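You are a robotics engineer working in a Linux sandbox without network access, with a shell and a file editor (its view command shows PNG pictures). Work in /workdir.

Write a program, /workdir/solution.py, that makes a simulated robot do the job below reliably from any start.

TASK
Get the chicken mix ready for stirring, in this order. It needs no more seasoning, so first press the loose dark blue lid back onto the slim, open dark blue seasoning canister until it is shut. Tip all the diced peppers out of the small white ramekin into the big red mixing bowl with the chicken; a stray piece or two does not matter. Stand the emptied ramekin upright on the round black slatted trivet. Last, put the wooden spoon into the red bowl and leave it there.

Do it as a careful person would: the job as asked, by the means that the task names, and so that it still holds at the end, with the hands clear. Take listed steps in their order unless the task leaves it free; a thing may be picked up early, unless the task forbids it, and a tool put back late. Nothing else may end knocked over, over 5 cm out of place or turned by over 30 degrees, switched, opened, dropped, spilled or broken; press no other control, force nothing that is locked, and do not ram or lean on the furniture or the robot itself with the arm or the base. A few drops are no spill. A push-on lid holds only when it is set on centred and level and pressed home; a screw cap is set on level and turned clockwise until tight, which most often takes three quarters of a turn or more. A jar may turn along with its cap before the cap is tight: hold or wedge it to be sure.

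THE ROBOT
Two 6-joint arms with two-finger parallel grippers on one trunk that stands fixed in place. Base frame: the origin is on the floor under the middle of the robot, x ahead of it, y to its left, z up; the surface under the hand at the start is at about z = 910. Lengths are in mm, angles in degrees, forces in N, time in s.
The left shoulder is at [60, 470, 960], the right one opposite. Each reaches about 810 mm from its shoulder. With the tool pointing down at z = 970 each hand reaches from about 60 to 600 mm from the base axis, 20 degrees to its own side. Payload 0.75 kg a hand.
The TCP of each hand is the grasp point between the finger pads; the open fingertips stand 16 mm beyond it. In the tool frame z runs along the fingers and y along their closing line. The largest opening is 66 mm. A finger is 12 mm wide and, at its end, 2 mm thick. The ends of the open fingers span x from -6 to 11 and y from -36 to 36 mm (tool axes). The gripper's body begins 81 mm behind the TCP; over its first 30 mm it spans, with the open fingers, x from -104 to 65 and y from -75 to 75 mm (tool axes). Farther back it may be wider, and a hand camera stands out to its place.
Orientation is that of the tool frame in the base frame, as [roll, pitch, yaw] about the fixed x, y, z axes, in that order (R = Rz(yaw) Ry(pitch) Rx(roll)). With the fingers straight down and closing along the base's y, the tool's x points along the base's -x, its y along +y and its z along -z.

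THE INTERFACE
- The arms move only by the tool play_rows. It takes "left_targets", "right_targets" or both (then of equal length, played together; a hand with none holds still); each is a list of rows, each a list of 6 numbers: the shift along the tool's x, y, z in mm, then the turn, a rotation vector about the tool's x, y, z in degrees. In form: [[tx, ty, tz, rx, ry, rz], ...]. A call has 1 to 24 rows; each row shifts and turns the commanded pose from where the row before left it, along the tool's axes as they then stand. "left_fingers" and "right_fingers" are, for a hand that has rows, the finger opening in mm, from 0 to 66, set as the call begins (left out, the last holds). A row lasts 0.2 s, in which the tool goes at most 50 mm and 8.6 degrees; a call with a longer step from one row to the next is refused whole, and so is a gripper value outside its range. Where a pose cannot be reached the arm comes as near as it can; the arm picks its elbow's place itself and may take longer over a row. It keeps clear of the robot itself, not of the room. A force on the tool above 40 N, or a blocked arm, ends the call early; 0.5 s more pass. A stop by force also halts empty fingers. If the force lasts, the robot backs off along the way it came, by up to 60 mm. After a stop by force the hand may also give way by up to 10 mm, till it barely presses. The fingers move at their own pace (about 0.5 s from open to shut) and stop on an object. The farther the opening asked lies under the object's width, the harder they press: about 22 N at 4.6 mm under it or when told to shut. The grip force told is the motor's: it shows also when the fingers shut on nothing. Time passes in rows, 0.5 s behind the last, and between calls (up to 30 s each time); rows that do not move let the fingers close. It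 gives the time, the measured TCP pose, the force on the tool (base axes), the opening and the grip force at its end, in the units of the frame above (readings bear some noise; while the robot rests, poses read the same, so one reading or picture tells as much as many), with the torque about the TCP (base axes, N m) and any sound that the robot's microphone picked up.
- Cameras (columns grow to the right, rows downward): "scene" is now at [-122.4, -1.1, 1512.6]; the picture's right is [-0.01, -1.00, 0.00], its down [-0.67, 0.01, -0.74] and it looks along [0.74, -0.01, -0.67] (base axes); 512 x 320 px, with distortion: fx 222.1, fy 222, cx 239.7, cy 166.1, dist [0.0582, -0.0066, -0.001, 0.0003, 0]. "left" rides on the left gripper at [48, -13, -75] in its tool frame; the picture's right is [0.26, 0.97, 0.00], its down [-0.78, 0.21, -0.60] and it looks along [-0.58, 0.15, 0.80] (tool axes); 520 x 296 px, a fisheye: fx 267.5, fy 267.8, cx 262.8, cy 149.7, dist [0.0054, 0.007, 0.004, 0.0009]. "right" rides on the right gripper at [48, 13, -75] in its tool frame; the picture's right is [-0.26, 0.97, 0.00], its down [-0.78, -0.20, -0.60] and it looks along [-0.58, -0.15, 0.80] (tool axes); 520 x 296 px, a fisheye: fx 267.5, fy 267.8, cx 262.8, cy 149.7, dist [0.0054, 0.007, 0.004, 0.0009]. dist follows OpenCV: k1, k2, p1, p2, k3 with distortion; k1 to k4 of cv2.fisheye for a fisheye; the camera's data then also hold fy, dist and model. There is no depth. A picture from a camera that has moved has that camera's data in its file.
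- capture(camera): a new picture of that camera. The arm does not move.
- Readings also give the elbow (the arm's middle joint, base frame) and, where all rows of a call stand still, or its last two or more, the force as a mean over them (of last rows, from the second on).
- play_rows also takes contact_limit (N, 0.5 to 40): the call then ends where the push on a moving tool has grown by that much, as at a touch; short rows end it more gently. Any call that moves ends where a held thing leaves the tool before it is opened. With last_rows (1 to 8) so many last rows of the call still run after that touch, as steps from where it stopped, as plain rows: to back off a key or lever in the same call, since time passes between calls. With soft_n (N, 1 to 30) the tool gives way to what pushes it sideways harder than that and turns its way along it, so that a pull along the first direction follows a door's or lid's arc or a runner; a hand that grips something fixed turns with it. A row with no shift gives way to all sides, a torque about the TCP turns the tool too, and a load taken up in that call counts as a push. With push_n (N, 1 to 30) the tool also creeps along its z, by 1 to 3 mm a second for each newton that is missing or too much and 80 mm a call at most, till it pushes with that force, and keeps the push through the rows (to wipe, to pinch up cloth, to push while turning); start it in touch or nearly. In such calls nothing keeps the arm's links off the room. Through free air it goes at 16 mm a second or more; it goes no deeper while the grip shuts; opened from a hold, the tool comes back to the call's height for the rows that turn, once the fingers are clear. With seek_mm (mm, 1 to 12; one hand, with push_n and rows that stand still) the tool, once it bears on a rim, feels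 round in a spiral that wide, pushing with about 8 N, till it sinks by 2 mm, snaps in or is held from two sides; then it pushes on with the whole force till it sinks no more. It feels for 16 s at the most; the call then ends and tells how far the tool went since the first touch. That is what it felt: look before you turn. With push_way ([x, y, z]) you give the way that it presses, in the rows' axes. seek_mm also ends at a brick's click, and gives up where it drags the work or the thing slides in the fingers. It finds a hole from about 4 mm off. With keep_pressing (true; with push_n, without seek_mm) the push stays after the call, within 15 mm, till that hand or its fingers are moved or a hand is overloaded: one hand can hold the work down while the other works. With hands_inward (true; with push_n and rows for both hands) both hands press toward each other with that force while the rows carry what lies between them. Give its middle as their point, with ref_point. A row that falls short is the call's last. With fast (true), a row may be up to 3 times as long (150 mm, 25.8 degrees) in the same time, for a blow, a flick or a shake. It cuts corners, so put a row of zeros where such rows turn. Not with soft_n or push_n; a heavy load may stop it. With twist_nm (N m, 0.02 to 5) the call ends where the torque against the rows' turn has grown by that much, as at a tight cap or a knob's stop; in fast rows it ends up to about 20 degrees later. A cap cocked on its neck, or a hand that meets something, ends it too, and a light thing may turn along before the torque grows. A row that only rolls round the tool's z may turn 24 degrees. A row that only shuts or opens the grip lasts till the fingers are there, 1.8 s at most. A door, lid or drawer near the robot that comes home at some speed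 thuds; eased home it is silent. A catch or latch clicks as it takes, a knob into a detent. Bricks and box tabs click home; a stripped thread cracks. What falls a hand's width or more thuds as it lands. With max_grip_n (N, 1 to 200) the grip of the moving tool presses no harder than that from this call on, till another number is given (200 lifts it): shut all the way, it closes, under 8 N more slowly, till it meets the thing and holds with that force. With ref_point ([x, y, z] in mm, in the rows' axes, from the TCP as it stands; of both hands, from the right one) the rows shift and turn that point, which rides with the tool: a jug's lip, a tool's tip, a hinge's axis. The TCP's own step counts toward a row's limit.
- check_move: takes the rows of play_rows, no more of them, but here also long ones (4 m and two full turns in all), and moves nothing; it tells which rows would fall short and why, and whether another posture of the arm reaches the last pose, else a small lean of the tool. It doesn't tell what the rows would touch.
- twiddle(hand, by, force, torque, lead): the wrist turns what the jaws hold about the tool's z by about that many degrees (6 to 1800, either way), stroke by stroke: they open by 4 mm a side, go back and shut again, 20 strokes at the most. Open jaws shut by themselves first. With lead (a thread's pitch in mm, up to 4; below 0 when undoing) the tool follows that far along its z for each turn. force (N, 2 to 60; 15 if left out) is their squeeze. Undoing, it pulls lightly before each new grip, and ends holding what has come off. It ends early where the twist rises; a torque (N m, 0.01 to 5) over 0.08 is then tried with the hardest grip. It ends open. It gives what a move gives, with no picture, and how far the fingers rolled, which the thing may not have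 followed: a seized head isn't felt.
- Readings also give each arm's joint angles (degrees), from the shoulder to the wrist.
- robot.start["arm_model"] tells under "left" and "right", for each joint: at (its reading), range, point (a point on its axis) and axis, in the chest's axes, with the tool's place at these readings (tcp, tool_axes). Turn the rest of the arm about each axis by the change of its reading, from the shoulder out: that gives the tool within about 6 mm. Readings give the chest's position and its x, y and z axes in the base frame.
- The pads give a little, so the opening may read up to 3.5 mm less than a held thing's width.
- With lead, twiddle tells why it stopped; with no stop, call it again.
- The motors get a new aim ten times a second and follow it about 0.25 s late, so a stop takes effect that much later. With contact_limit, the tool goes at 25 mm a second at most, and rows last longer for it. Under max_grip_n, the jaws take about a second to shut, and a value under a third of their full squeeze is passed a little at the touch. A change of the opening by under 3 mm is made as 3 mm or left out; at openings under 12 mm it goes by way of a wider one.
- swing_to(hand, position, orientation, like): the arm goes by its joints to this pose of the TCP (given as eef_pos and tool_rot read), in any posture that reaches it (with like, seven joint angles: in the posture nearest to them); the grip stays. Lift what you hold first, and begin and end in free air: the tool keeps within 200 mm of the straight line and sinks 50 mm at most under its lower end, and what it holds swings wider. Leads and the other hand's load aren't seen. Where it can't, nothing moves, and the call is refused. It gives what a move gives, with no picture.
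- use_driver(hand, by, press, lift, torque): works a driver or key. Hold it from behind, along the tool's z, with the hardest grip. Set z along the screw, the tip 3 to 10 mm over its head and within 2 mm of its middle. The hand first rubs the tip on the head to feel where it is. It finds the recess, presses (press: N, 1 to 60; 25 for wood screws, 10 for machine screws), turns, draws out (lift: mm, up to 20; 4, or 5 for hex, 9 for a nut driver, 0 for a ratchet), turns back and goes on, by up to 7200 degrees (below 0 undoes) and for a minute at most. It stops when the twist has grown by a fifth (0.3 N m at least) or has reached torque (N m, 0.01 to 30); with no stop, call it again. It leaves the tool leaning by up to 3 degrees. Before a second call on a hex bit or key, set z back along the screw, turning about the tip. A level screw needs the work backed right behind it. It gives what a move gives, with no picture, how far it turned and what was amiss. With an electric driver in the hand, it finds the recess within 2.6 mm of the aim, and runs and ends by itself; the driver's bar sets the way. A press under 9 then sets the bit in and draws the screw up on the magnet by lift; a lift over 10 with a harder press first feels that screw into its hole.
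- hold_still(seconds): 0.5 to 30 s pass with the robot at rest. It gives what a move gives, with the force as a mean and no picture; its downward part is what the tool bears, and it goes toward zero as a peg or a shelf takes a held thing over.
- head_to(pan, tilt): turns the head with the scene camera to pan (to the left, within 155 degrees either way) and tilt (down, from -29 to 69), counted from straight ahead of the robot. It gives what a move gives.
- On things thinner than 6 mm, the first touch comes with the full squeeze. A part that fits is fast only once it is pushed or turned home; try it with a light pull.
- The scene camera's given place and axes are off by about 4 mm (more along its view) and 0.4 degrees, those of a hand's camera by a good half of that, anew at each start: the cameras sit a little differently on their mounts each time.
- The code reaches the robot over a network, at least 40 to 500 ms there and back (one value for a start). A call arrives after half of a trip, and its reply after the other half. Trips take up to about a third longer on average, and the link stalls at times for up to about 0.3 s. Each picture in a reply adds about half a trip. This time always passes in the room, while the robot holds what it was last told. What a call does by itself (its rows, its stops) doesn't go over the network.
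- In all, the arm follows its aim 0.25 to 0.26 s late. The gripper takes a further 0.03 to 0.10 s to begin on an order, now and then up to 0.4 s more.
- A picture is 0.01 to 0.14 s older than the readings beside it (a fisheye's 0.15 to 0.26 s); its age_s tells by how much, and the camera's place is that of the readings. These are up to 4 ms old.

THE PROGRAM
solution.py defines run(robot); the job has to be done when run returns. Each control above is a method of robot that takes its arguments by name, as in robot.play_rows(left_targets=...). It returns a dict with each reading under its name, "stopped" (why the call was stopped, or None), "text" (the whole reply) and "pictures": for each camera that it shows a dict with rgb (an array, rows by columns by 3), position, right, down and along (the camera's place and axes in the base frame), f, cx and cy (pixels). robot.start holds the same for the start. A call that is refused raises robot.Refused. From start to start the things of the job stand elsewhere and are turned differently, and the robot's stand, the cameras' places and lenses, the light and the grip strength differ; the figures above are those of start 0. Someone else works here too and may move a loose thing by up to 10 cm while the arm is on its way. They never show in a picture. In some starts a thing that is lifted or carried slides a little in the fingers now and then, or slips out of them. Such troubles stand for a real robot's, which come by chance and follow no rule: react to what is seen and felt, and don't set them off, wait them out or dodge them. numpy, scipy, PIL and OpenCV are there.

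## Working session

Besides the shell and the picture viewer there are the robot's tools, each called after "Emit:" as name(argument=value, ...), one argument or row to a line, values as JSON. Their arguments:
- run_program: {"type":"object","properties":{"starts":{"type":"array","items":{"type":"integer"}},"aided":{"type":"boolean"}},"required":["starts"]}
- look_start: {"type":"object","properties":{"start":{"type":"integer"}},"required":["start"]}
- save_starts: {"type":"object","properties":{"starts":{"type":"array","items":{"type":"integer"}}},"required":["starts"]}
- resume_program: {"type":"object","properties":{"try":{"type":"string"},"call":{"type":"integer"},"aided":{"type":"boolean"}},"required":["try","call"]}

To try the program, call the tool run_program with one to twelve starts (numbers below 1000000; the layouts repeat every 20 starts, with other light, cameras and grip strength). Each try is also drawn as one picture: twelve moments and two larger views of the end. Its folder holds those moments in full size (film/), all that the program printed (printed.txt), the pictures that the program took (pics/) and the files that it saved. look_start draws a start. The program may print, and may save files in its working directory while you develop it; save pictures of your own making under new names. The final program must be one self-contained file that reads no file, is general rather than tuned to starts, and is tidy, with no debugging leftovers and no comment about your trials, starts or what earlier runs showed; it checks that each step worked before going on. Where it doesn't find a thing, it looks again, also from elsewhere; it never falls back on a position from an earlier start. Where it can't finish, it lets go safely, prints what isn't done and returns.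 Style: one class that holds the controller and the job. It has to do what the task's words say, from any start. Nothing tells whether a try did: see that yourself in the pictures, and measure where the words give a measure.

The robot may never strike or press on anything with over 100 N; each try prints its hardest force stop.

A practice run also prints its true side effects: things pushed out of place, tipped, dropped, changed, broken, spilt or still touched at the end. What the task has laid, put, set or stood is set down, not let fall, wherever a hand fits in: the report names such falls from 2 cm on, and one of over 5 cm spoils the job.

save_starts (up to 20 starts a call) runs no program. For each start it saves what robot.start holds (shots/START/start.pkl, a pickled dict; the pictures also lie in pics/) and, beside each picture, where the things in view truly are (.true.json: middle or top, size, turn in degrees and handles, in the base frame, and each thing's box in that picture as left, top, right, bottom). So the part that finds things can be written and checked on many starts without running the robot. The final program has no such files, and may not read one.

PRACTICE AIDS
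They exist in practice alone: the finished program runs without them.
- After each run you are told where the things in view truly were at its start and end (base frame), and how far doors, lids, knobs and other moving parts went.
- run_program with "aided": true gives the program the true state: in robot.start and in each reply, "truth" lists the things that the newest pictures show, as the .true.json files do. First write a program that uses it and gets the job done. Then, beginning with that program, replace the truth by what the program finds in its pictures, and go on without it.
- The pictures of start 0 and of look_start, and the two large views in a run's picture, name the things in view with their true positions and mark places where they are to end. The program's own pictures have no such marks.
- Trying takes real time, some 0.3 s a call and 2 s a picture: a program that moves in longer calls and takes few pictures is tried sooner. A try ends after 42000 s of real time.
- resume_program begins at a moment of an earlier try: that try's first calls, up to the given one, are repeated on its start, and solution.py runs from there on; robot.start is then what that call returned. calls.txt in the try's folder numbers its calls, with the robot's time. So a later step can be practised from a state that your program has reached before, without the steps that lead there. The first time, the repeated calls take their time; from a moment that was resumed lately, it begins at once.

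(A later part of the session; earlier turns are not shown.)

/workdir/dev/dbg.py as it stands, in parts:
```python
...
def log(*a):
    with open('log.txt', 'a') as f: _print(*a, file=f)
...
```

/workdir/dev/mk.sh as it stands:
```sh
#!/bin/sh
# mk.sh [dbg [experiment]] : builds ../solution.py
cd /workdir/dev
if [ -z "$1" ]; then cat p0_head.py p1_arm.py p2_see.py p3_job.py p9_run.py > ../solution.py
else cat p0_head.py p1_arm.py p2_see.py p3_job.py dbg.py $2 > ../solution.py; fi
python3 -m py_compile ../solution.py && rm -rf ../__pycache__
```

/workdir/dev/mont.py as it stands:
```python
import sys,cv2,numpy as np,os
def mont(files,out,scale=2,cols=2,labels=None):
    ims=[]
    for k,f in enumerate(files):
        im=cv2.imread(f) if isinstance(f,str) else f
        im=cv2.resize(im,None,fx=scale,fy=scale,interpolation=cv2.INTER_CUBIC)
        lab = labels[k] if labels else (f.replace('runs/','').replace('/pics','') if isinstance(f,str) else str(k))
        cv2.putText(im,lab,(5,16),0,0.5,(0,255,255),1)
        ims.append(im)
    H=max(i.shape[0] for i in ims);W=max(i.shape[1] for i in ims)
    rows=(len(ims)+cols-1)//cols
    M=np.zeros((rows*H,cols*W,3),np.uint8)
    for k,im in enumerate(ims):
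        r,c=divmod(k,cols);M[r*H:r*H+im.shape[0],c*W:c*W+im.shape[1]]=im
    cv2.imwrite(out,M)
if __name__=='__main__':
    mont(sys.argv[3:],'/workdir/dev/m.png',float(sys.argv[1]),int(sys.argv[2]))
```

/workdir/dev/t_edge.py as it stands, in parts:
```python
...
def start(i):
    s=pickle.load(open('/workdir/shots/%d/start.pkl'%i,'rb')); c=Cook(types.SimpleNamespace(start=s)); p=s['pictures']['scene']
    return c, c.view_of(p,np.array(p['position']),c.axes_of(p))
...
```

Emit:
run_program(
  starts=[1005,1006,1007,1008,1009,1010],
)

```text
start 1005: the program ran to its end; ended at 280 s after 226 calls; force stops 0; side effects: none; picture: runs/083_start1005/film.png
truly, at the start (base frame, mm): seasoning canister middle [400.0, -230.0, 965.0], turned -90.0 degrees; ramekin middle [360.0, 240.0, 939.0], turned -90.0 degrees; mixing bowl middle [400.0, 0.0, 966.0], turned -90.0 degrees; trivet middle [340.0, 410.0, 919.0], turned -90.0 degrees; wooden spoon middle [537.0, -295.0, 922.0], turned -89.0 degrees; canister lid middle [340.0, -330.0, 914.0], turned -90.0 degrees; spoon rest middle [537.0, -285.0, 917.0], turned -89.0 degrees; top worktop unit drawer middle [458.0, 420.0, 780.0], slid to 0.0 (shut 0.0, open 475.0); chip bowl middle [580.0, -700.0, 953.0], turned -90.0 degrees
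truly, at the end (base frame, mm): seasoning canister middle [400.0, -230.0, 965.0], turned -90.0 degrees; ramekin middle [344.0, 418.0, 957.0], turned -167.0 degrees; mixing bowl middle [400.0, 0.0, 966.0], turned -90.0 degrees; trivet middle [340.0, 410.0, 919.0], turned -90.0 degrees; wooden spoon middle [401.0, 78.0, 1010.0], turned -89.0 degrees; canister lid middle [400.0, -230.0, 1018.0], turned -81.0 degrees; spoon rest middle [537.0, -285.0, 917.0], turned -89.0 degrees; top worktop unit drawer middle [458.0, 420.0, 780.0], slid to 0.0 (shut 0.0, open 475.0); chip bowl middle [580.0, -700.0, 953.0], turned -90.0 degrees
truly, parts that move: top worktop unit drawer slides from 0 (shut) to 475 (open) mm: 0 at the start, 0 to 0 on the way, 0 at the end; right pan cupboard door turns from 0 (shut) to 108 (open) degrees: 0 at the start, 0 to 0 on the way, 0 at the end; left pan cupboard door turns from 0 (shut) to 108 (open) degrees: 0 at the start, 0 to 0 on the way, 0 at the end; second worktop unit drawer slides from 0 (shut) to 475 (open) mm: 0 at the start, 0 to 0 on the way, 0 at the end
done

start 1006: the program ran to its end; ended at 385 s after 228 calls; force stops 0; side effects: none; picture: runs/083_start1006/film.png
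truly, at the start (base frame, mm): seasoning canister middle [400.0, -280.0, 965.0], turned -90.0 degrees; ramekin middle [360.0, 190.0, 939.0], turned -90.0 degrees; mixing bowl middle [400.0, -50.0, 966.0], turned -90.0 degrees; trivet middle [340.0, 360.0, 919.0], turned -90.0 degrees; wooden spoon middle [537.0, -345.0, 922.0], turned -89.0 degrees; canister lid middle [340.0, -380.0, 914.0], turned -90.0 degrees; spoon rest middle [537.0, -335.0, 917.0], turned -89.0 degrees; top worktop unit drawer middle [458.0, 370.0, 780.0], slid to 0.0 (shut 0.0, open 475.0)
truly, at the end (base frame, mm): seasoning canister middle [401.0, -280.0, 965.0], turned -90.0 degrees; ramekin middle [333.0, 361.0, 957.0], turned -95.0 degrees; mixing bowl middle [399.0, -50.0, 966.0], turned -91.0 degrees; trivet middle [340.0, 360.0, 919.0], turned -90.0 degrees; wooden spoon middle [397.0, 19.0, 1006.0], turned -91.0 degrees; canister lid middle [401.0, -280.0, 1018.0], turned -74.0 degrees; spoon rest middle [542.0, -334.0, 917.0], turned -89.0 degrees; top worktop unit drawer middle [458.0, 370.0, 780.0], slid to 0.0 (shut 0.0, open 475.0); chip bowl middle [580.0, -750.0, 953.0], turned -90.0 degrees
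truly, parts that move: top worktop unit drawer slides from 0 (shut) to 475 (open) mm: 0 at the start, 0 to 0 on the way, 0 at the end; right pan cupboard door turns from 0 (shut) to 108 (open) degrees: 0 at the start, 0 to 0 on the way, 0 at the end; left pan cupboard door turns from 0 (shut) to 108 (open) degrees: 0 at the start, 0 to 0 on the way, 0 at the end; second worktop unit drawer slides from 0 (shut) to 475 (open) mm: 0 at the start, 0 to 0 on the way, 0 at the end
done

start 1007: the program ran to its end; ended at 295 s after 226 calls; force stops 0; side effects: none; picture: runs/083_start1007/film.png
truly, at the start (base frame, mm): seasoning canister middle [400.0, -280.0, 965.0], turned -90.0 degrees; ramekin middle [360.0, 190.0, 939.0], turned -90.0 degrees; mixing bowl middle [400.0, -50.0, 966.0], turned -90.0 degrees; trivet middle [340.0, 360.0, 919.0], turned -90.0 degrees; wooden spoon middle [537.0, -345.0, 922.0], turned -89.0 degrees; canister lid middle [340.0, -380.0, 914.0], turned -90.0 degrees; spoon rest middle [537.0, -335.0, 917.0], turned -89.0 degrees; top worktop unit drawer middle [458.0, 370.0, 780.0], slid to 0.0 (shut 0.0, open 475.0)
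truly, at the end (base frame, mm): seasoning canister middle [402.0, -280.0, 965.0], turned -90.0 degrees; ramekin middle [339.0, 368.0, 957.0], turned -100.0 degrees; mixing bowl middle [399.0, -50.0, 966.0], turned -91.0 degrees; trivet middle [340.0, 360.0, 919.0], turned -90.0 degrees; wooden spoon middle [406.0, 19.0, 1006.0], turned -94.0 degrees; canister lid middle [402.0, -280.0, 1018.0], turned -80.0 degrees; spoon rest middle [537.0, -335.0, 917.0], turned -89.0 degrees; top worktop unit drawer middle [458.0, 370.0, 780.0], slid to 0.0 (shut 0.0, open 475.0); chip bowl middle [580.0, -750.0, 953.0], turned -90.0 degrees
truly, parts that move: top worktop unit drawer slides from 0 (shut) to 475 (open) mm: 0 at the start, 0 to 0 on the way, 0 at the end; right pan cupboard door turns from 0 (shut) to 108 (open) degrees: 0 at the start, 0 to 0 on the way, 0 at the end; left pan cupboard door turns from 0 (shut) to 108 (open) degrees: 0 at the start, 0 to 0 on the way, 0 at the end; second worktop unit drawer slides from 0 (shut) to 475 (open) mm: 0 at the start, 0 to 0 on the way, 0 at the end
done

start 1008: the program ran to its end; ended at 317 s after 252 calls; force stops 0; side effects: none; picture: runs/083_start1008/film.png
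truly, at the start (base frame, mm): seasoning canister middle [400.0, -280.0, 965.0], turned -90.0 degrees; ramekin middle [360.0, 190.0, 939.0], turned -90.0 degrees; mixing bowl middle [400.0, -50.0, 966.0], turned -90.0 degrees; trivet middle [340.0, 360.0, 919.0], turned -90.0 degrees; wooden spoon middle [537.0, -345.0, 922.0], turned -89.0 degrees; canister lid middle [340.0, -380.0, 914.0], turned -90.0 degrees; spoon rest middle [537.0, -335.0, 917.0], turned -89.0 degrees; top worktop unit drawer middle [458.0, 370.0, 780.0], slid to 0.0 (shut 0.0, open 475.0)
truly, at the end (base frame, mm): seasoning canister middle [403.0, -280.0, 965.0], turned -90.0 degrees; ramekin middle [346.0, 360.0, 957.0], turned -97.0 degrees; mixing bowl middle [400.0, -50.0, 966.0], turned -90.0 degrees; trivet middle [340.0, 360.0, 919.0], turned -90.0 degrees; wooden spoon middle [393.0, 37.0, 1014.0], turned -89.0 degrees; canister lid middle [403.0, -280.0, 1018.0], turned -91.0 degrees; spoon rest middle [549.0, -334.0, 917.0], turned -88.0 degrees; top worktop unit drawer middle [458.0, 370.0, 780.0], slid to 0.0 (shut 0.0, open 475.0)
truly, parts that move: top worktop unit drawer slides from 0 (shut) to 475 (open) mm: 0 at the start, 0 to 0 on the way, 0 at the end; right pan cupboard door turns from 0 (shut) to 108 (open) degrees: 0 at the start, 0 to 0 on the way, 0 at the end; left pan cupboard door turns from 0 (shut) to 108 (open) degrees: 0 at the start, 0 to 0 on the way, 0 at the end; second worktop unit drawer slides from 0 (shut) to 475 (open) mm: 0 at the start, 0 to 0 on the way, 0 at the end
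could not put the spoon into the bowl: stopped in row 5 (right hand): the held thing left the tool; the commanded pose is now the measured one
done

start 1009: the program ran to its end; ended at 345 s after 242 calls; force stops 0; side effects: none; picture: runs/083_start1009/film.png
truly, at the start (base frame, mm): seasoning canister middle [400.0, -230.0, 965.0], turned -90.0 degrees; ramekin middle [360.0, 240.0, 939.0], turned -90.0 degrees; mixing bowl middle [400.0, 0.0, 966.0], turned -90.0 degrees; trivet middle [340.0, 410.0, 919.0], turned -90.0 degrees; wooden spoon middle [537.0, -295.0, 922.0], turned -89.0 degrees; canister lid middle [340.0, -330.0, 914.0], turned -90.0 degrees; spoon rest middle [537.0, -285.0, 917.0], turned -89.0 degrees; top worktop unit drawer middle [458.0, 420.0, 780.0], slid to 0.0 (shut 0.0, open 475.0); chip bowl middle [580.0, -700.0, 953.0], turned -90.0 degrees
truly, at the end (base frame, mm): seasoning canister middle [403.0, -230.0, 965.0], turned -90.0 degrees; ramekin middle [343.0, 415.0, 957.0], turned -169.0 degrees; mixing bowl middle [400.0, 0.0, 966.0], turned -90.0 degrees; trivet middle [340.0, 410.0, 919.0], turned -90.0 degrees; wooden spoon middle [397.0, 85.0, 1012.0], turned -88.0 degrees; canister lid middle [403.0, -230.0, 1018.0], turned -78.0 degrees; spoon rest middle [537.0, -285.0, 917.0], turned -89.0 degrees; top worktop unit drawer middle [458.0, 420.0, 780.0], slid to 0.0 (shut 0.0, open 475.0); chip bowl middle [580.0, -700.0, 953.0], turned -90.0 degrees
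truly, parts that move: top worktop unit drawer slides from 0 (shut) to 475 (open) mm: 0 at the start, 0 to 0 on the way, 0 at the end; right pan cupboard door turns from 0 (shut) to 108 (open) degrees: 0 at the start, 0 to 0 on the way, 0 at the end; left pan cupboard door turns from 0 (shut) to 108 (open) degrees: 0 at the start, 0 to 0 on the way, 0 at the end; second worktop unit drawer slides from 0 (shut) to 475 (open) mm: 0 at the start, 0 to 0 on the way, 0 at the end
could not tip the peppers into the bowl: stopped in row 1 (left hand): the held thing left the tool; the commanded pose is now the measured one
done

start 1010: the program ran to its end; ended at 329 s after 228 calls; force stops 0; side effects: none; picture: runs/083_start1010/film.png
truly, at the start (base frame, mm): seasoning canister middle [400.0, -280.0, 965.0], turned -90.0 degrees; ramekin middle [360.0, 190.0, 939.0], turned -90.0 degrees; mixing bowl middle [400.0, -50.0, 966.0], turned -90.0 degrees; trivet middle [340.0, 360.0, 919.0], turned -90.0 degrees; wooden spoon middle [537.0, -345.0, 922.0], turned -89.0 degrees; canister lid middle [340.0, -380.0, 914.0], turned -90.0 degrees; spoon rest middle [537.0, -335.0, 917.0], turned -89.0 degrees; top worktop unit drawer middle [458.0, 370.0, 780.0], slid to 0.0 (shut 0.0, open 475.0)
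truly, at the end (base frame, mm): seasoning canister middle [403.0, -279.0, 965.0], turned -90.0 degrees; ramekin middle [346.0, 368.0, 957.0], turned -97.0 degrees; mixing bowl middle [400.0, -50.0, 966.0], turned -90.0 degrees; trivet middle [340.0, 360.0, 919.0], turned -90.0 degrees; wooden spoon middle [396.0, 29.0, 1009.0], turned -87.0 degrees; canister lid middle [403.0, -279.0, 1018.0], turned -93.0 degrees; spoon rest middle [542.0, -334.0, 917.0], turned -89.0 degrees; top worktop unit drawer middle [458.0, 370.0, 780.0], slid to 0.0 (shut 0.0, open 475.0)
truly, parts that move: top worktop unit drawer slides from 0 (shut) to 475 (open) mm: 0 at the start, 0 to 0 on the way, 0 at the end; right pan cupboard door turns from 0 (shut) to 108 (open) degrees: 0 at the start, 0 to 0 on the way, 0 at the end; left pan cupboard door turns from 0 (shut) to 108 (open) degrees: 0 at the start, 0 to 0 on the way, 0 at the end; second worktop unit drawer slides from 0 (shut) to 475 (open) mm: 0 at the start, 0 to 0 on the way, 0 at the end
done
```

```bash
cd /workdir/dev; cat > ends.py <<'EOF'
import sys, glob, cv2, numpy as np, os
rows=[]
for run in sorted(sum((glob.glob('/workdir/runs/%s_start*'%n) for n in sys.argv[1:]),[])):
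    L=sorted(glob.glob(run+'/pics/*_left.png')); S=sorted(glob.glob(run+'/pics/*_scene.png'))
    a=cv2.resize(cv2.imread(L[-1])[:, :400],(270,200))
    s=cv2.resize(cv2.imread(S[-1])[90:250,80:400],(400,200),interpolation=cv2.INTER_CUBIC)
    im=np.hstack([a,s]); cv2.putText(im,os.path.basename(run),(3,12),0,.45,(0,255,255),1); rows.append(im)
while len(rows)%2: rows.append(rows[0]*0)
cv2.imwrite('/workdir/dev/m.png',np.vstack([np.hstack(rows[i:i+2]) for i in range(0,len(rows),2)]))
EOF
python3 ends.py 083
```

```text
(no output)
```

View /workdir/dev/m.png

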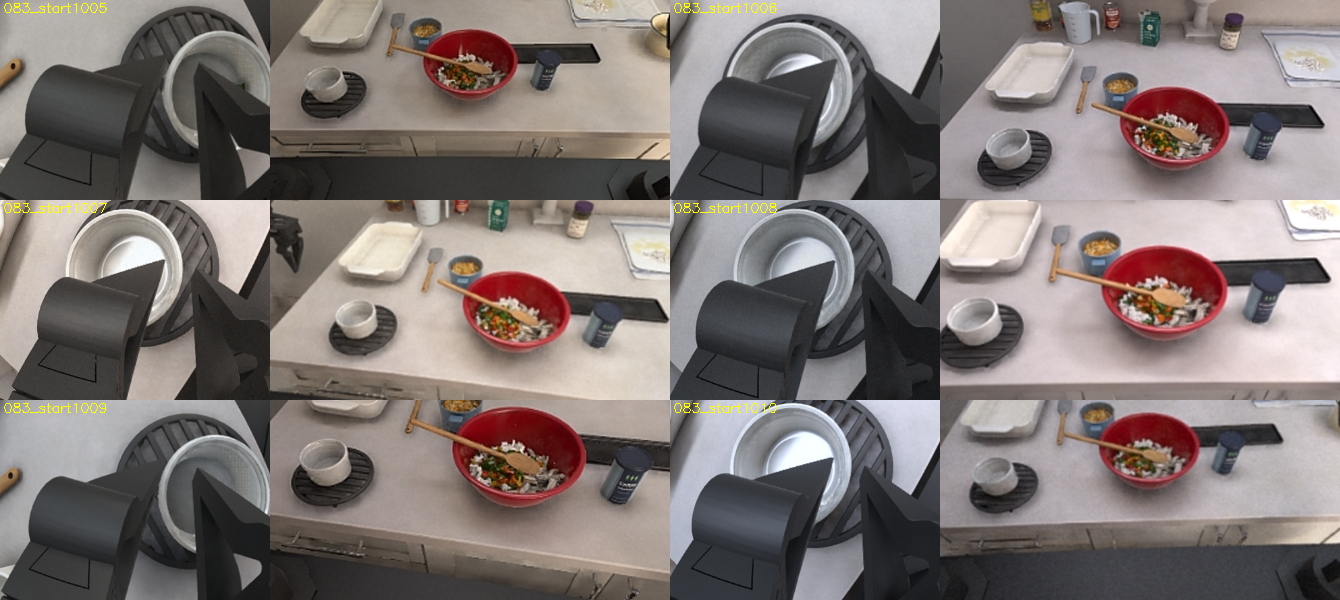

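Emit:
run_program(
  starts=[1011,1012,1013,1014,1015,1016,1017],
)

```text
start 1011: the program ran to its end; ended at 327 s after 250 calls; force stops 0; side effects: none; picture: runs/084_start1011/film.png
truly, at the start (base frame, mm): seasoning canister middle [400.0, -280.0, 965.0], turned -90.0 degrees; ramekin middle [360.0, 190.0, 939.0], turned -90.0 degrees; mixing bowl middle [400.0, -50.0, 966.0], turned -90.0 degrees; trivet middle [340.0, 360.0, 919.0], turned -90.0 degrees; wooden spoon middle [537.0, -345.0, 922.0], turned -89.0 degrees; canister lid middle [340.0, -380.0, 914.0], turned -90.0 degrees; spoon rest middle [537.0, -335.0, 917.0], turned -89.0 degrees; top worktop unit drawer middle [458.0, 370.0, 780.0], slid to 0.0 (shut 0.0, open 475.0)
truly, at the end (base frame, mm): seasoning canister middle [401.0, -280.0, 965.0], turned -90.0 degrees; ramekin middle [351.0, 362.0, 957.0], turned -81.0 degrees; mixing bowl middle [400.0, -50.0, 966.0], turned -90.0 degrees; trivet middle [340.0, 360.0, 919.0], turned -90.0 degrees; wooden spoon middle [397.0, 39.0, 1015.0], turned -89.0 degrees; canister lid middle [401.0, -280.0, 1018.0], turned -87.0 degrees; spoon rest middle [545.0, -334.0, 917.0], turned -88.0 degrees; top worktop unit drawer middle [458.0, 370.0, 780.0], slid to 0.0 (shut 0.0, open 475.0)
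truly, parts that move: top worktop unit drawer slides from 0 (shut) to 475 (open) mm: 0 at the start, 0 to 0 on the way, 0 at the end; right pan cupboard door turns from 0 (shut) to 108 (open) degrees: 0 at the start, 0 to 0 on the way, 0 at the end; left pan cupboard door turns from 0 (shut) to 108 (open) degrees: 0 at the start, 0 to 0 on the way, 0 at the end; second worktop unit drawer slides from 0 (shut) to 475 (open) mm: 0 at the start, 0 to 0 on the way, 0 at the end
done

start 1012: the program ran to its end; ended at 292 s after 226 calls; force stops 0; side effects: none; picture: runs/084_start1012/film.png
truly, at the start (base frame, mm): seasoning canister middle [400.0, -280.0, 965.0], turned -90.0 degrees; ramekin middle [360.0, 190.0, 939.0], turned -90.0 degrees; mixing bowl middle [400.0, -50.0, 966.0], turned -90.0 degrees; trivet middle [340.0, 360.0, 919.0], turned -90.0 degrees; wooden spoon middle [537.0, -345.0, 922.0], turned -89.0 degrees; canister lid middle [340.0, -380.0, 914.0], turned -90.0 degrees; spoon rest middle [537.0, -335.0, 917.0], turned -89.0 degrees; top worktop unit drawer middle [458.0, 370.0, 780.0], slid to 0.0 (shut 0.0, open 475.0)
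truly, at the end (base frame, mm): seasoning canister middle [401.0, -281.0, 965.0], turned -89.0 degrees; ramekin middle [336.0, 363.0, 957.0], turned -81.0 degrees; mixing bowl middle [400.0, -50.0, 966.0], turned -90.0 degrees; trivet middle [340.0, 360.0, 919.0], turned -90.0 degrees; wooden spoon middle [396.0, 29.0, 1010.0], turned -92.0 degrees; canister lid middle [401.0, -281.0, 1018.0], turned -93.0 degrees; spoon rest middle [545.0, -334.0, 917.0], turned -89.0 degrees; top worktop unit drawer middle [458.0, 370.0, 780.0], slid to 0.0 (shut 0.0, open 475.0); chip bowl middle [580.0, -750.0, 953.0], turned -90.0 degrees
truly, parts that move: top worktop unit drawer slides from 0 (shut) to 475 (open) mm: 0 at the start, 0 to 0 on the way, 0 at the end; right pan cupboard door turns from 0 (shut) to 108 (open) degrees: 0 at the start, 0 to 0 on the way, 0 at the end; left pan cupboard door turns from 0 (shut) to 108 (open) degrees: 0 at the start, 0 to 0 on the way, 0 at the end; second worktop unit drawer slides from 0 (shut) to 475 (open) mm: 0 at the start, 0 to 0 on the way, 0 at the end
done

start 1013: the program ran to its end; ended at 357 s after 259 calls; force stops 0; side effects: pepper ramekin tipped; spilled 56 ml or g; pepper ramekin is still touched; pepper ramekin was dropped, not set down; something was spilt; picture: runs/084_start1013/film.png
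truly, at the start (base frame, mm): seasoning canister middle [400.0, -280.0, 965.0], turned -90.0 degrees; ramekin middle [360.0, 190.0, 939.0], turned -90.0 degrees; mixing bowl middle [400.0, -50.0, 966.0], turned -90.0 degrees; trivet middle [340.0, 360.0, 919.0], turned -90.0 degrees; wooden spoon middle [537.0, -345.0, 922.0], turned -89.0 degrees; canister lid middle [340.0, -380.0, 914.0], turned -90.0 degrees; spoon rest middle [537.0, -335.0, 917.0], turned -89.0 degrees; top worktop unit drawer middle [458.0, 370.0, 780.0], slid to 0.0 (shut 0.0, open 475.0); chip bowl middle [580.0, -750.0, 953.0], turned -90.0 degrees
truly, at the end (base frame, mm): seasoning canister middle [400.0, -280.0, 965.0], turned -90.0 degrees; ramekin middle [183.0, 111.0, 877.0], turned -96.0 degrees; mixing bowl middle [400.0, -50.0, 966.0], turned -90.0 degrees; trivet middle [340.0, 360.0, 919.0], turned -90.0 degrees; wooden spoon middle [537.0, -345.0, 922.0], turned -89.0 degrees; canister lid middle [400.0, -280.0, 1018.0], turned -89.0 degrees; spoon rest middle [537.0, -335.0, 917.0], turned -89.0 degrees; top worktop unit drawer middle [458.0, 370.0, 780.0], slid to 0.0 (shut 0.0, open 475.0)
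truly, parts that move: top worktop unit drawer slides from 0 (shut) to 475 (open) mm: 0 at the start, 0 to 0 on the way, 0 at the end; right pan cupboard door turns from 0 (shut) to 108 (open) degrees: 0 at the start, 0 to 0 on the way, 0 at the end; left pan cupboard door turns from 0 (shut) to 108 (open) degrees: 0 at the start, 0 to 0 on the way, 0 at the end; second worktop unit drawer slides from 0 (shut) to 475 (open) mm: 0 at the start, 0 to 0 on the way, 0 at the end
could not tip the peppers into the bowl: stopped in row 9 (left hand): the held thing left the tool; the commanded pose is now the measured one
could not tip the peppers into the bowl: stopped in row 7 (left hand): the held thing left the tool; the commanded pose is now the measured one
could not tip the peppers into the bowl: the ramekin is not where it was
could not tip the peppers into the bowl: the ramekin is not where it was
could not tip the peppers into the bowl: the ramekin is not where it was
could not tip the peppers into the bowl: the ramekin is not where it was
while clearing the left hand: swing_to was refused: it found no way there; nothing moved
not done: tip the peppers into the bowl; stand the ramekin on the trivet; put the spoon into the bowl

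start 1014: the program ran to its end; ended at 339 s after 229 calls; force stops 0; side effects: none; picture: runs/084_start1014/film.png
truly, at the start (base frame, mm): seasoning canister middle [400.0, -330.0, 965.0], turned -90.0 degrees; ramekin middle [360.0, 140.0, 939.0], turned -90.0 degrees; mixing bowl middle [400.0, -100.0, 966.0], turned -90.0 degrees; trivet middle [340.0, 310.0, 919.0], turned -90.0 degrees; wooden spoon middle [537.0, -395.0, 922.0], turned -89.0 degrees; canister lid middle [340.0, -430.0, 914.0], turned -90.0 degrees; spoon rest middle [537.0, -385.0, 917.0], turned -89.0 degrees; top worktop unit drawer middle [458.0, 320.0, 780.0], slid to 0.0 (shut 0.0, open 475.0)
truly, at the end (base frame, mm): seasoning canister middle [401.0, -330.0, 965.0], turned -91.0 degrees; ramekin middle [349.0, 310.0, 957.0], turned -96.0 degrees; mixing bowl middle [400.0, -100.0, 966.0], turned -91.0 degrees; trivet middle [340.0, 310.0, 919.0], turned -90.0 degrees; wooden spoon middle [402.0, -28.0, 1007.0], turned -90.0 degrees; canister lid middle [401.0, -330.0, 1018.0], turned -93.0 degrees; spoon rest middle [529.0, -385.0, 917.0], turned -90.0 degrees; top worktop unit drawer middle [458.0, 320.0, 780.0], slid to 0.0 (shut 0.0, open 475.0)
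truly, parts that move: top worktop unit drawer slides from 0 (shut) to 475 (open) mm: 0 at the start, 0 to 0 on the way, 0 at the end; right pan cupboard door turns from 0 (shut) to 108 (open) degrees: 0 at the start, 0 to 0 on the way, 0 at the end; left pan cupboard door turns from 0 (shut) to 108 (open) degrees: 0 at the start, 0 to 0 on the way, 0 at the end; second worktop unit drawer slides from 0 (shut) to 475 (open) mm: 0 at the start, 0 to 0 on the way, 0 at the end
done

start 1015: the program ran to its end; ended at 319 s after 224 calls; force stops 0; side effects: none; picture: runs/084_start1015/film.png
truly, at the start (base frame, mm): seasoning canister middle [500.0, -180.0, 965.0], turned -90.0 degrees; ramekin middle [460.0, 290.0, 939.0], turned -90.0 degrees; mixing bowl middle [500.0, 50.0, 966.0], turned -90.0 degrees; trivet middle [440.0, 460.0, 919.0], turned -90.0 degrees; wooden spoon middle [637.0, -245.0, 922.0], turned -89.0 degrees; canister lid middle [440.0, -280.0, 914.0], turned -90.0 degrees
truly, at the end (base frame, mm): seasoning canister middle [498.0, -180.0, 965.0], turned -90.0 degrees; ramekin middle [435.0, 468.0, 957.0], turned -94.0 degrees; mixing bowl middle [500.0, 50.0, 966.0], turned -90.0 degrees; trivet middle [440.0, 460.0, 919.0], turned -90.0 degrees; wooden spoon middle [637.0, -245.0, 922.0], turned -89.0 degrees; canister lid middle [498.0, -180.0, 1018.0], turned -76.0 degrees
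truly, parts that move: right pan cupboard door turns from 0 (shut) to 108 (open) degrees: 0 at the start, 0 to 0 on the way, 0 at the end; top worktop unit drawer slides from 0 (shut) to 475 (open) mm: 0 at the start, 0 to 0 on the way, 0 at the end; second worktop unit drawer slides from 0 (shut) to 475 (open) mm: 0 at the start, 0 to 0 on the way, 0 at the end
could not put the spoon into the bowl: the right hand has no grip that would serve
could not put the spoon into the bowl: the right hand has no grip that would serve
could not put the spoon into the bowl: the right hand has no grip that would serve
could not put the spoon into the bowl: the right hand has no grip that would serve
could not put the spoon into the bowl: the right hand has no grip that would serve
could not put the spoon into the bowl: the right hand has no grip that would serve
not done: put the spoon into the bowl

start 1016: the program ran to its end; ended at 329 s after 235 calls; force stops 0; side effects: none; picture: runs/084_start1016/film.png
truly, at the start (base frame, mm): seasoning canister middle [450.0, -280.0, 965.0], turned -90.0 degrees; ramekin middle [410.0, 190.0, 939.0], turned -90.0 degrees; mixing bowl middle [450.0, -50.0, 966.0], turned -90.0 degrees; trivet middle [390.0, 360.0, 919.0], turned -90.0 degrees; wooden spoon middle [587.0, -345.0, 922.0], turned -89.0 degrees; canister lid middle [390.0, -380.0, 914.0], turned -90.0 degrees; spoon rest middle [587.0, -335.0, 917.0], turned -89.0 degrees; top worktop unit drawer middle [508.0, 370.0, 780.0], slid to 0.0 (shut 0.0, open 475.0)
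truly, at the end (base frame, mm): seasoning canister middle [452.0, -280.0, 965.0], turned -90.0 degrees; ramekin middle [396.0, 375.0, 957.0], turned -32.0 degrees; mixing bowl middle [450.0, -50.0, 966.0], turned -90.0 degrees; trivet middle [390.0, 360.0, 919.0], turned -90.0 degrees; wooden spoon middle [467.0, 26.0, 1010.0], turned -99.0 degrees; canister lid middle [452.0, -280.0, 1018.0], turned -81.0 degrees; spoon rest middle [590.0, -334.0, 917.0], turned -89.0 degrees; top worktop unit drawer middle [508.0, 370.0, 780.0], slid to 0.0 (shut 0.0, open 475.0)
truly, parts that move: top worktop unit drawer slides from 0 (shut) to 475 (open) mm: 0 at the start, 0 to 0 on the way, 0 at the end; right pan cupboard door turns from 0 (shut) to 108 (open) degrees: 0 at the start, 0 to 0 on the way, 0 at the end; left pan cupboard door turns from 0 (shut) to 108 (open) degrees: 0 at the start, 0 to 0 on the way, 0 at the end; second worktop unit drawer slides from 0 (shut) to 475 (open) mm: 0 at the start, 0 to 0 on the way, 0 at the end
done

start 1017: the program ran to its end; ended at 303 s after 231 calls; force stops 0; side effects: none; picture: runs/084_start1017/film.png
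truly, at the start (base frame, mm): seasoning canister middle [450.0, -330.0, 965.0], turned -90.0 degrees; ramekin middle [410.0, 140.0, 939.0], turned -90.0 degrees; mixing bowl middle [450.0, -100.0, 966.0], turned -90.0 degrees; trivet middle [390.0, 310.0, 919.0], turned -90.0 degrees; wooden spoon middle [587.0, -395.0, 922.0], turned -89.0 degrees; canister lid middle [390.0, -430.0, 914.0], turned -90.0 degrees; spoon rest middle [587.0, -385.0, 917.0], turned -89.0 degrees
truly, at the end (base frame, mm): seasoning canister middle [452.0, -330.0, 965.0], turned -90.0 degrees; ramekin middle [396.0, 311.0, 957.0], turned -62.0 degrees; mixing bowl middle [450.0, -100.0, 966.0], turned -90.0 degrees; trivet middle [390.0, 310.0, 919.0], turned -90.0 degrees; wooden spoon middle [449.0, -22.0, 1009.0], turned -91.0 degrees; canister lid middle [452.0, -330.0, 1018.0], turned -94.0 degrees; spoon rest middle [589.0, -385.0, 917.0], turned -89.0 degrees
truly, parts that move: right pan cupboard door turns from 0 (shut) to 108 (open) degrees: 0 at the start, 0 to 0 on the way, 0 at the end; left pan cupboard door turns from 0 (shut) to 108 (open) degrees: 0 at the start, 0 to 0 on the way, 0 at the end; top worktop unit drawer slides from 0 (shut) to 475 (open) mm: 0 at the start, 0 to 0 on the way, 0 at the end; second worktop unit drawer slides from 0 (shut) to 475 (open) mm: 0 at the start, 0 to 0 on the way, 0 at the end
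done
```

View /workdir/runs/084_start1013/film.png

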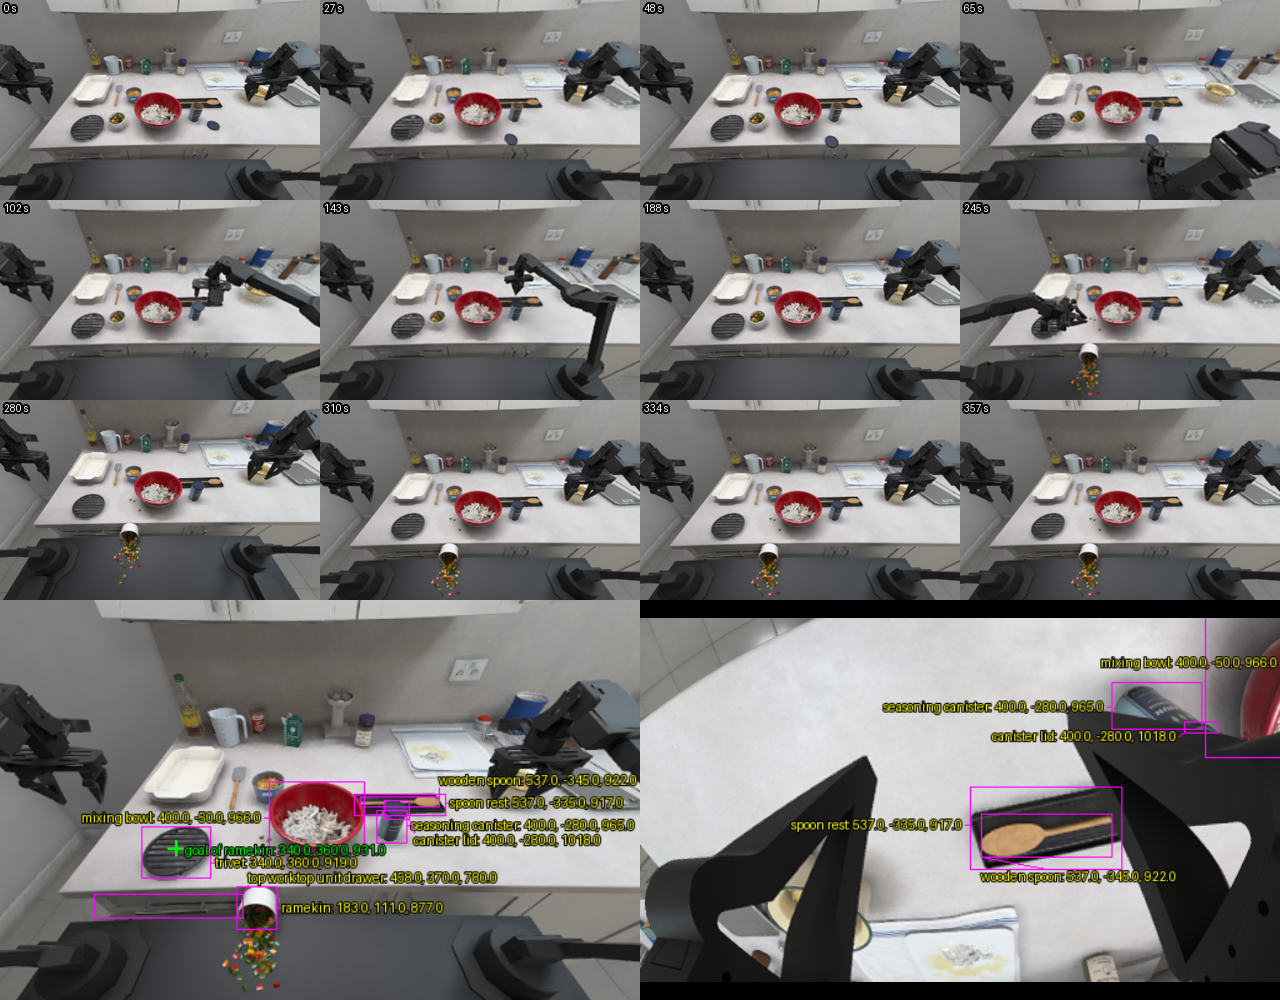

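```bash
cd /workdir; sed -n '125,215p' runs/084_start1013/calls.txt | cut -c1-170; ls runs/084_start1013/pics | grep png | tr '\n' ' '
```

```text
125 171.0 s hold_still
126 171.1 s capture
127 172.5 s play_rows
128 174.6 s swing_to
129 175.6 s play_rows
130 176.4 s play_rows
131 177.9 s play_rows
132 179.6 s play_rows
133 181.2 s play_rows
134 182.5 s play_rows
135 183.8 s swing_to
136 184.7 s play_rows
137 185.8 s hold_still
138 185.9 s capture
139 187.5 s hold_still
140 187.6 s capture
141 193.2 s swing_to
142 194.4 s play_rows
143 195.5 s hold_still
144 195.7 s capture
145 196.9 s play_rows
146 198.1 s hold_still
147 198.2 s capture
148 199.2 s play_rows
149 200.8 s play_rows
150 202.4 s play_rows
151 203.9 s play_rows
152 205.0 s hold_still
153 205.2 s capture
154 208.3 s play_rows
155 210.0 s play_rows
156 211.8 s play_rows
157 216.5 s swing_to
158 217.4 s play_rows
159 218.5 s hold_still
160 218.7 s capture
161 219.9 s hold_still
162 220.0 s capture
163 225.0 s swing_to
164 226.3 s play_rows
165 227.5 s hold_still
166 227.6 s capture
167 229.0 s play_rows
168 230.1 s hold_still
169 230.2 s capture
170 231.3 s play_rows
171 232.2 s play_rows
172 233.1 s play_rows
173 234.9 s play_rows
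174 236.6 s play_rows
175 238.0 s play_rows
176 239.2 s hold_still
177 239.3 s capture
178 241.9 s play_rows
179 243.6 s play_rows
180 245.4 s play_rows
181 249.6 s swing_to
182 250.9 s play_rows
183 252.1 s hold_still
184 252.2 s capture
185 253.4 s hold_still
186 253.6 s capture
187 258.4 s swing_to
188 259.7 s play_rows
189 260.8 s hold_still
190 261.0 s capture
191 262.5 s play_rows
192 263.6 s hold_still
193 263.7 s capture
194 265.8 s play_rows
195 266.9 s hold_still
196 267.1 s capture
197 268.6 s play_rows
198 273.0 s swing_to
199 274.4 s play_rows
200 275.5 s hold_still
201 275.7 s capture
202 276.9 s hold_still
203 277.1 s capture
204 278.7 s head_to
205 279.9 s hold_still
206 280.0 s capture
207 281.3 s head_to
208 283.2 s head_to
209 284.3 s hold_still
210 284.4 s capture
211 286.0 s head_to
212 291.0 s swing_to
213 292.4 s play_rows
214 293.5 s hold_still
215 293.6 s capture
000_left.png 000_right.png 000_scene.png 002_scene.png 004_scene.png 009_right.png 025_scene.png 027_scene.png 032_right.png 044_scene.png 046_scene.png 049_scene.png 055_right.png 058_right.png 062_right.png 068_right.png 071_right.png 075_right.png 078_right.png 090_right.png 096_right.png 109_right.png 115_right.png 121_right.png 126_right.png 138_right.png 144_right.png 150_right.png 163_scene.png 165_scene.png 169_left.png 173_left.png 179_left.png 187_scene.png 189_scene.png 193_left.png 196_left.png 205_left.png 213_scene.png 215_scene.png 219_left.png 222_left.png 226_left.png 231_scene.png 233_scene.png 236_scene.png 240_scene.png 245_left.png 248_left.png 252_left.png 257_scene.png 259_scene.png 263_left.png 266_left.png 269_left.png 275_scene.png 277_scene.png 281_left.png 284_left.png 287_left.png 
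```

```bash
cd /workdir; P=runs/084_start1013/pics; python3 dev/mont.py 1 3 $P/169_left.png $P/173_left.png $P/179_left.png $P/187_scene.png $P/193_left.png $P/196_left.png $P/205_left.png $P/213_scene.png $P/219_left.png; head -c 600 $P/179_left.json; echo; head -30 runs/084_start1013/calls.txt
```

```text
{"position": [316.4, 202.8, 1066.7], "right": [-0.7616, -0.6149, 0.2046], "down": [-0.6433, 0.7556, -0.1235], "along": [-0.0786, -0.2256, -0.971], "f": 267.5, "cx": 262.8, "cy": 149.7, "fy": 267.8, "dist": [0.0054, 0.007, 0.004, 0.0009], "model": "fisheye", "age_s": 0.229}
1 1.2 s hold_still
2 1.3 s capture
3 3.1 s hold_still
4 3.2 s capture
5 6.2 s swing_to
6 7.8 s play_rows
7 8.9 s hold_still
8 9.1 s capture
9 10.9 s play_rows
10 12.2 s play_rows
11 13.0 s play_rows
12 14.7 s play_rows
13 16.3 s play_rows
14 17.9 s play_rows
15 19.6 s play_rows
16 21.1 s play_rows
17 22.9 s play_rows
18 25.1 s swing_to
19 26.0 s play_rows
20 27.1 s hold_still
21 27.2 s capture
22 28.5 s hold_still
23 28.6 s capture
24 31.6 s swing_to
25 33.2 s play_rows
26 34.4 s hold_still
27 34.5 s capture
28 36.2 s play_rows
29 37.5 s play_rows
30 38.7 s play_rows
```

View /workdir/dev/m.png

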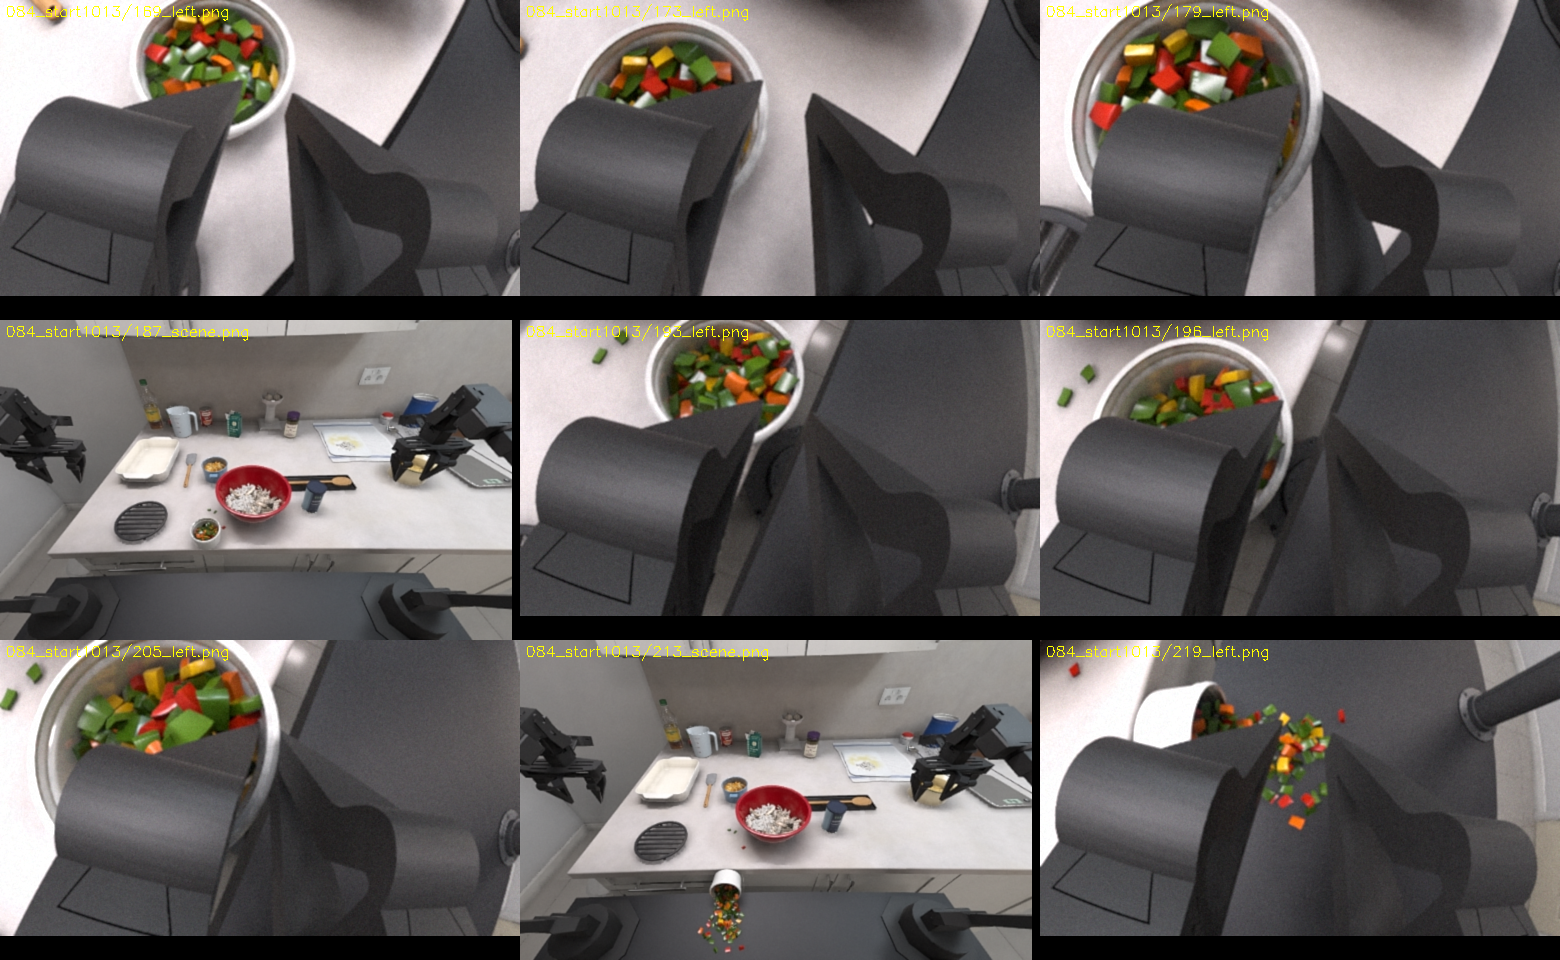

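```bash
cd /workdir/dev; cat > e22.py <<'EOF'
def run(robot):
    log('start', robot.start['left_width'], robot.start['left_finger_force'], robot.start['left_eef_pos'], robot.start['left_ft_force'])
    R = Rotation.from_euler('xyz', robot.start['left_tool_rot'], degrees=True).as_matrix()
    def tr(r): return [(t['centre'], t['tilt']) for t in r.get('truth') or [] if t.get('name') == 'ramekin']
    for i in range(10):
        r = robot.play_rows(left_targets=[[*(R.T @ (15 * Z)), 0, 0, 0]])
        c = robot.capture(camera='left')
        log(i, 't', r['t'], r['left_width'], r['left_finger_force'], r['left_eef_pos'], r['left_ft_force'], r['stopped'], tr(c))
        if r['stopped']: break
EOF
./mk.sh dbg e22.py; grep -h "grip 0" ../runs/0[78]*/log.txt | awk '{for(i=1;i<=NF;i++) if($i=="g") print int($(i+1))}' | sort -n | uniq -c | tr '\n' ';'; grep -l "left the tool" ../runs/*/printed.txt | while read f; do echo $f $(grep "left the tool" $f | sed 's/the held.*//; s/could not//' | tr '\n' ' '); done
```

```text
      2 19;      2 21;      2 23;      1 24;      2 25;      5 27;      5 28;      1 30;      6 32;     14 33;../runs/004_start0/printed.txt STOP play_rows stopped in row 5 (right hand): TEXT ['heard: thud', 'stopped in row 5 (right hand):
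../runs/006_start6/printed.txt STOP play_rows stopped in row 5 (right hand):
../runs/025_start0/printed.txt set the lid on the canister: stopped in row 5 (right hand): set the lid on the canister: stopped in row 3 (right hand): set the lid on the canister: stopped in row 4 (right hand): set the lid on the canister: stopped in row 4 (right hand):
../runs/052_start0/printed.txt put the spoon into the bowl: stopped in row 5 (right hand):
../runs/054_start8/printed.txt tip the peppers into the bowl: stopped in row 5 (left hand):
../runs/056_start13/printed.txt put the spoon into the bowl: stopped in row 7 (right hand):
../runs/056_start22/printed.txt tip the peppers into the bowl: stopped in row 6 (left hand): put the spoon into the bowl: stopped in row 6 (right hand):
../runs/064_start79/printed.txt tip the peppers into the bowl: stopped in row 6 (left hand):
../runs/066_start95/printed.txt put the spoon into the bowl: stopped in row 4 (right hand):
../runs/076_start1001/printed.txt shut the canister: stopped in row 5 (right hand): tip the peppers into the bowl: stopped in row 6 (left hand):
../runs/082_start1001/printed.txt tip: stopped in row 5 (left hand):
../runs/083_start1008/printed.txt put the spoon into the bowl: stopped in row 5 (right hand):
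../runs/083_start1009/printed.txt tip the peppers into the bowl: stopped in row 1 (left hand):
../runs/084_start1013/printed.txt tip the peppers into the bowl: stopped in row 9 (left hand): tip the peppers into the bowl: stopped in row 7 (left hand):
```

Emit:
resume_program(
  try="084_start1013",
  call=153,
  aided=true,
)

```text
start 1013: the program ran to its end; ended at 213 s after 14 calls; force stops 0; side effects: spilled 6 ml or g; something was spilt; picture: runs/085_start1013/film.png
truly, at the start (base frame, mm): seasoning canister middle [400.0, -280.0, 965.0], turned -90.0 degrees; ramekin middle [360.0, 190.0, 939.0], turned -90.0 degrees; mixing bowl middle [400.0, -50.0, 966.0], turned -90.0 degrees; trivet middle [340.0, 360.0, 919.0], turned -90.0 degrees; wooden spoon middle [537.0, -345.0, 922.0], turned -89.0 degrees; canister lid middle [340.0, -380.0, 914.0], turned -90.0 degrees; spoon rest middle [537.0, -335.0, 917.0], turned -89.0 degrees; top worktop unit drawer middle [458.0, 370.0, 780.0], slid to 0.0 (shut 0.0, open 475.0); chip bowl middle [580.0, -750.0, 953.0], turned -90.0 degrees
truly, at the end (base frame, mm): seasoning canister middle [400.0, -280.0, 965.0], turned -90.0 degrees; ramekin middle [263.0, 117.0, 939.0], turned -137.0 degrees; mixing bowl middle [400.0, -50.0, 966.0], turned -90.0 degrees; trivet middle [340.0, 360.0, 919.0], turned -90.0 degrees; wooden spoon middle [537.0, -345.0, 922.0], turned -89.0 degrees; canister lid middle [400.0, -280.0, 1018.0], turned -73.0 degrees; cheese bowl middle [600.0, 110.0, 946.0], turned -90.0 degrees; spoon rest middle [537.0, -335.0, 917.0], turned -89.0 degrees; top worktop unit drawer middle [458.0, 370.0, 780.0], slid to 0.0 (shut 0.0, open 475.0); silicone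 spatula middle [655.0, 245.0, 916.0], turned 3.0 degrees
truly, parts that move: top worktop unit drawer slides from 0 (shut) to 475 (open) mm: 0 at the start, 0 to 0 on the way, 0 at the end; right pan cupboard door turns from 0 (shut) to 108 (open) degrees: 0 at the start, 0 to 0 on the way, 0 at the end; left pan cupboard door turns from 0 (shut) to 108 (open) degrees: 0 at the start, 0 to 0 on the way, 0 at the end; second worktop unit drawer slides from 0 (shut) to 475 (open) mm: 0 at the start, 0 to 0 on the way, 0 at the end
```

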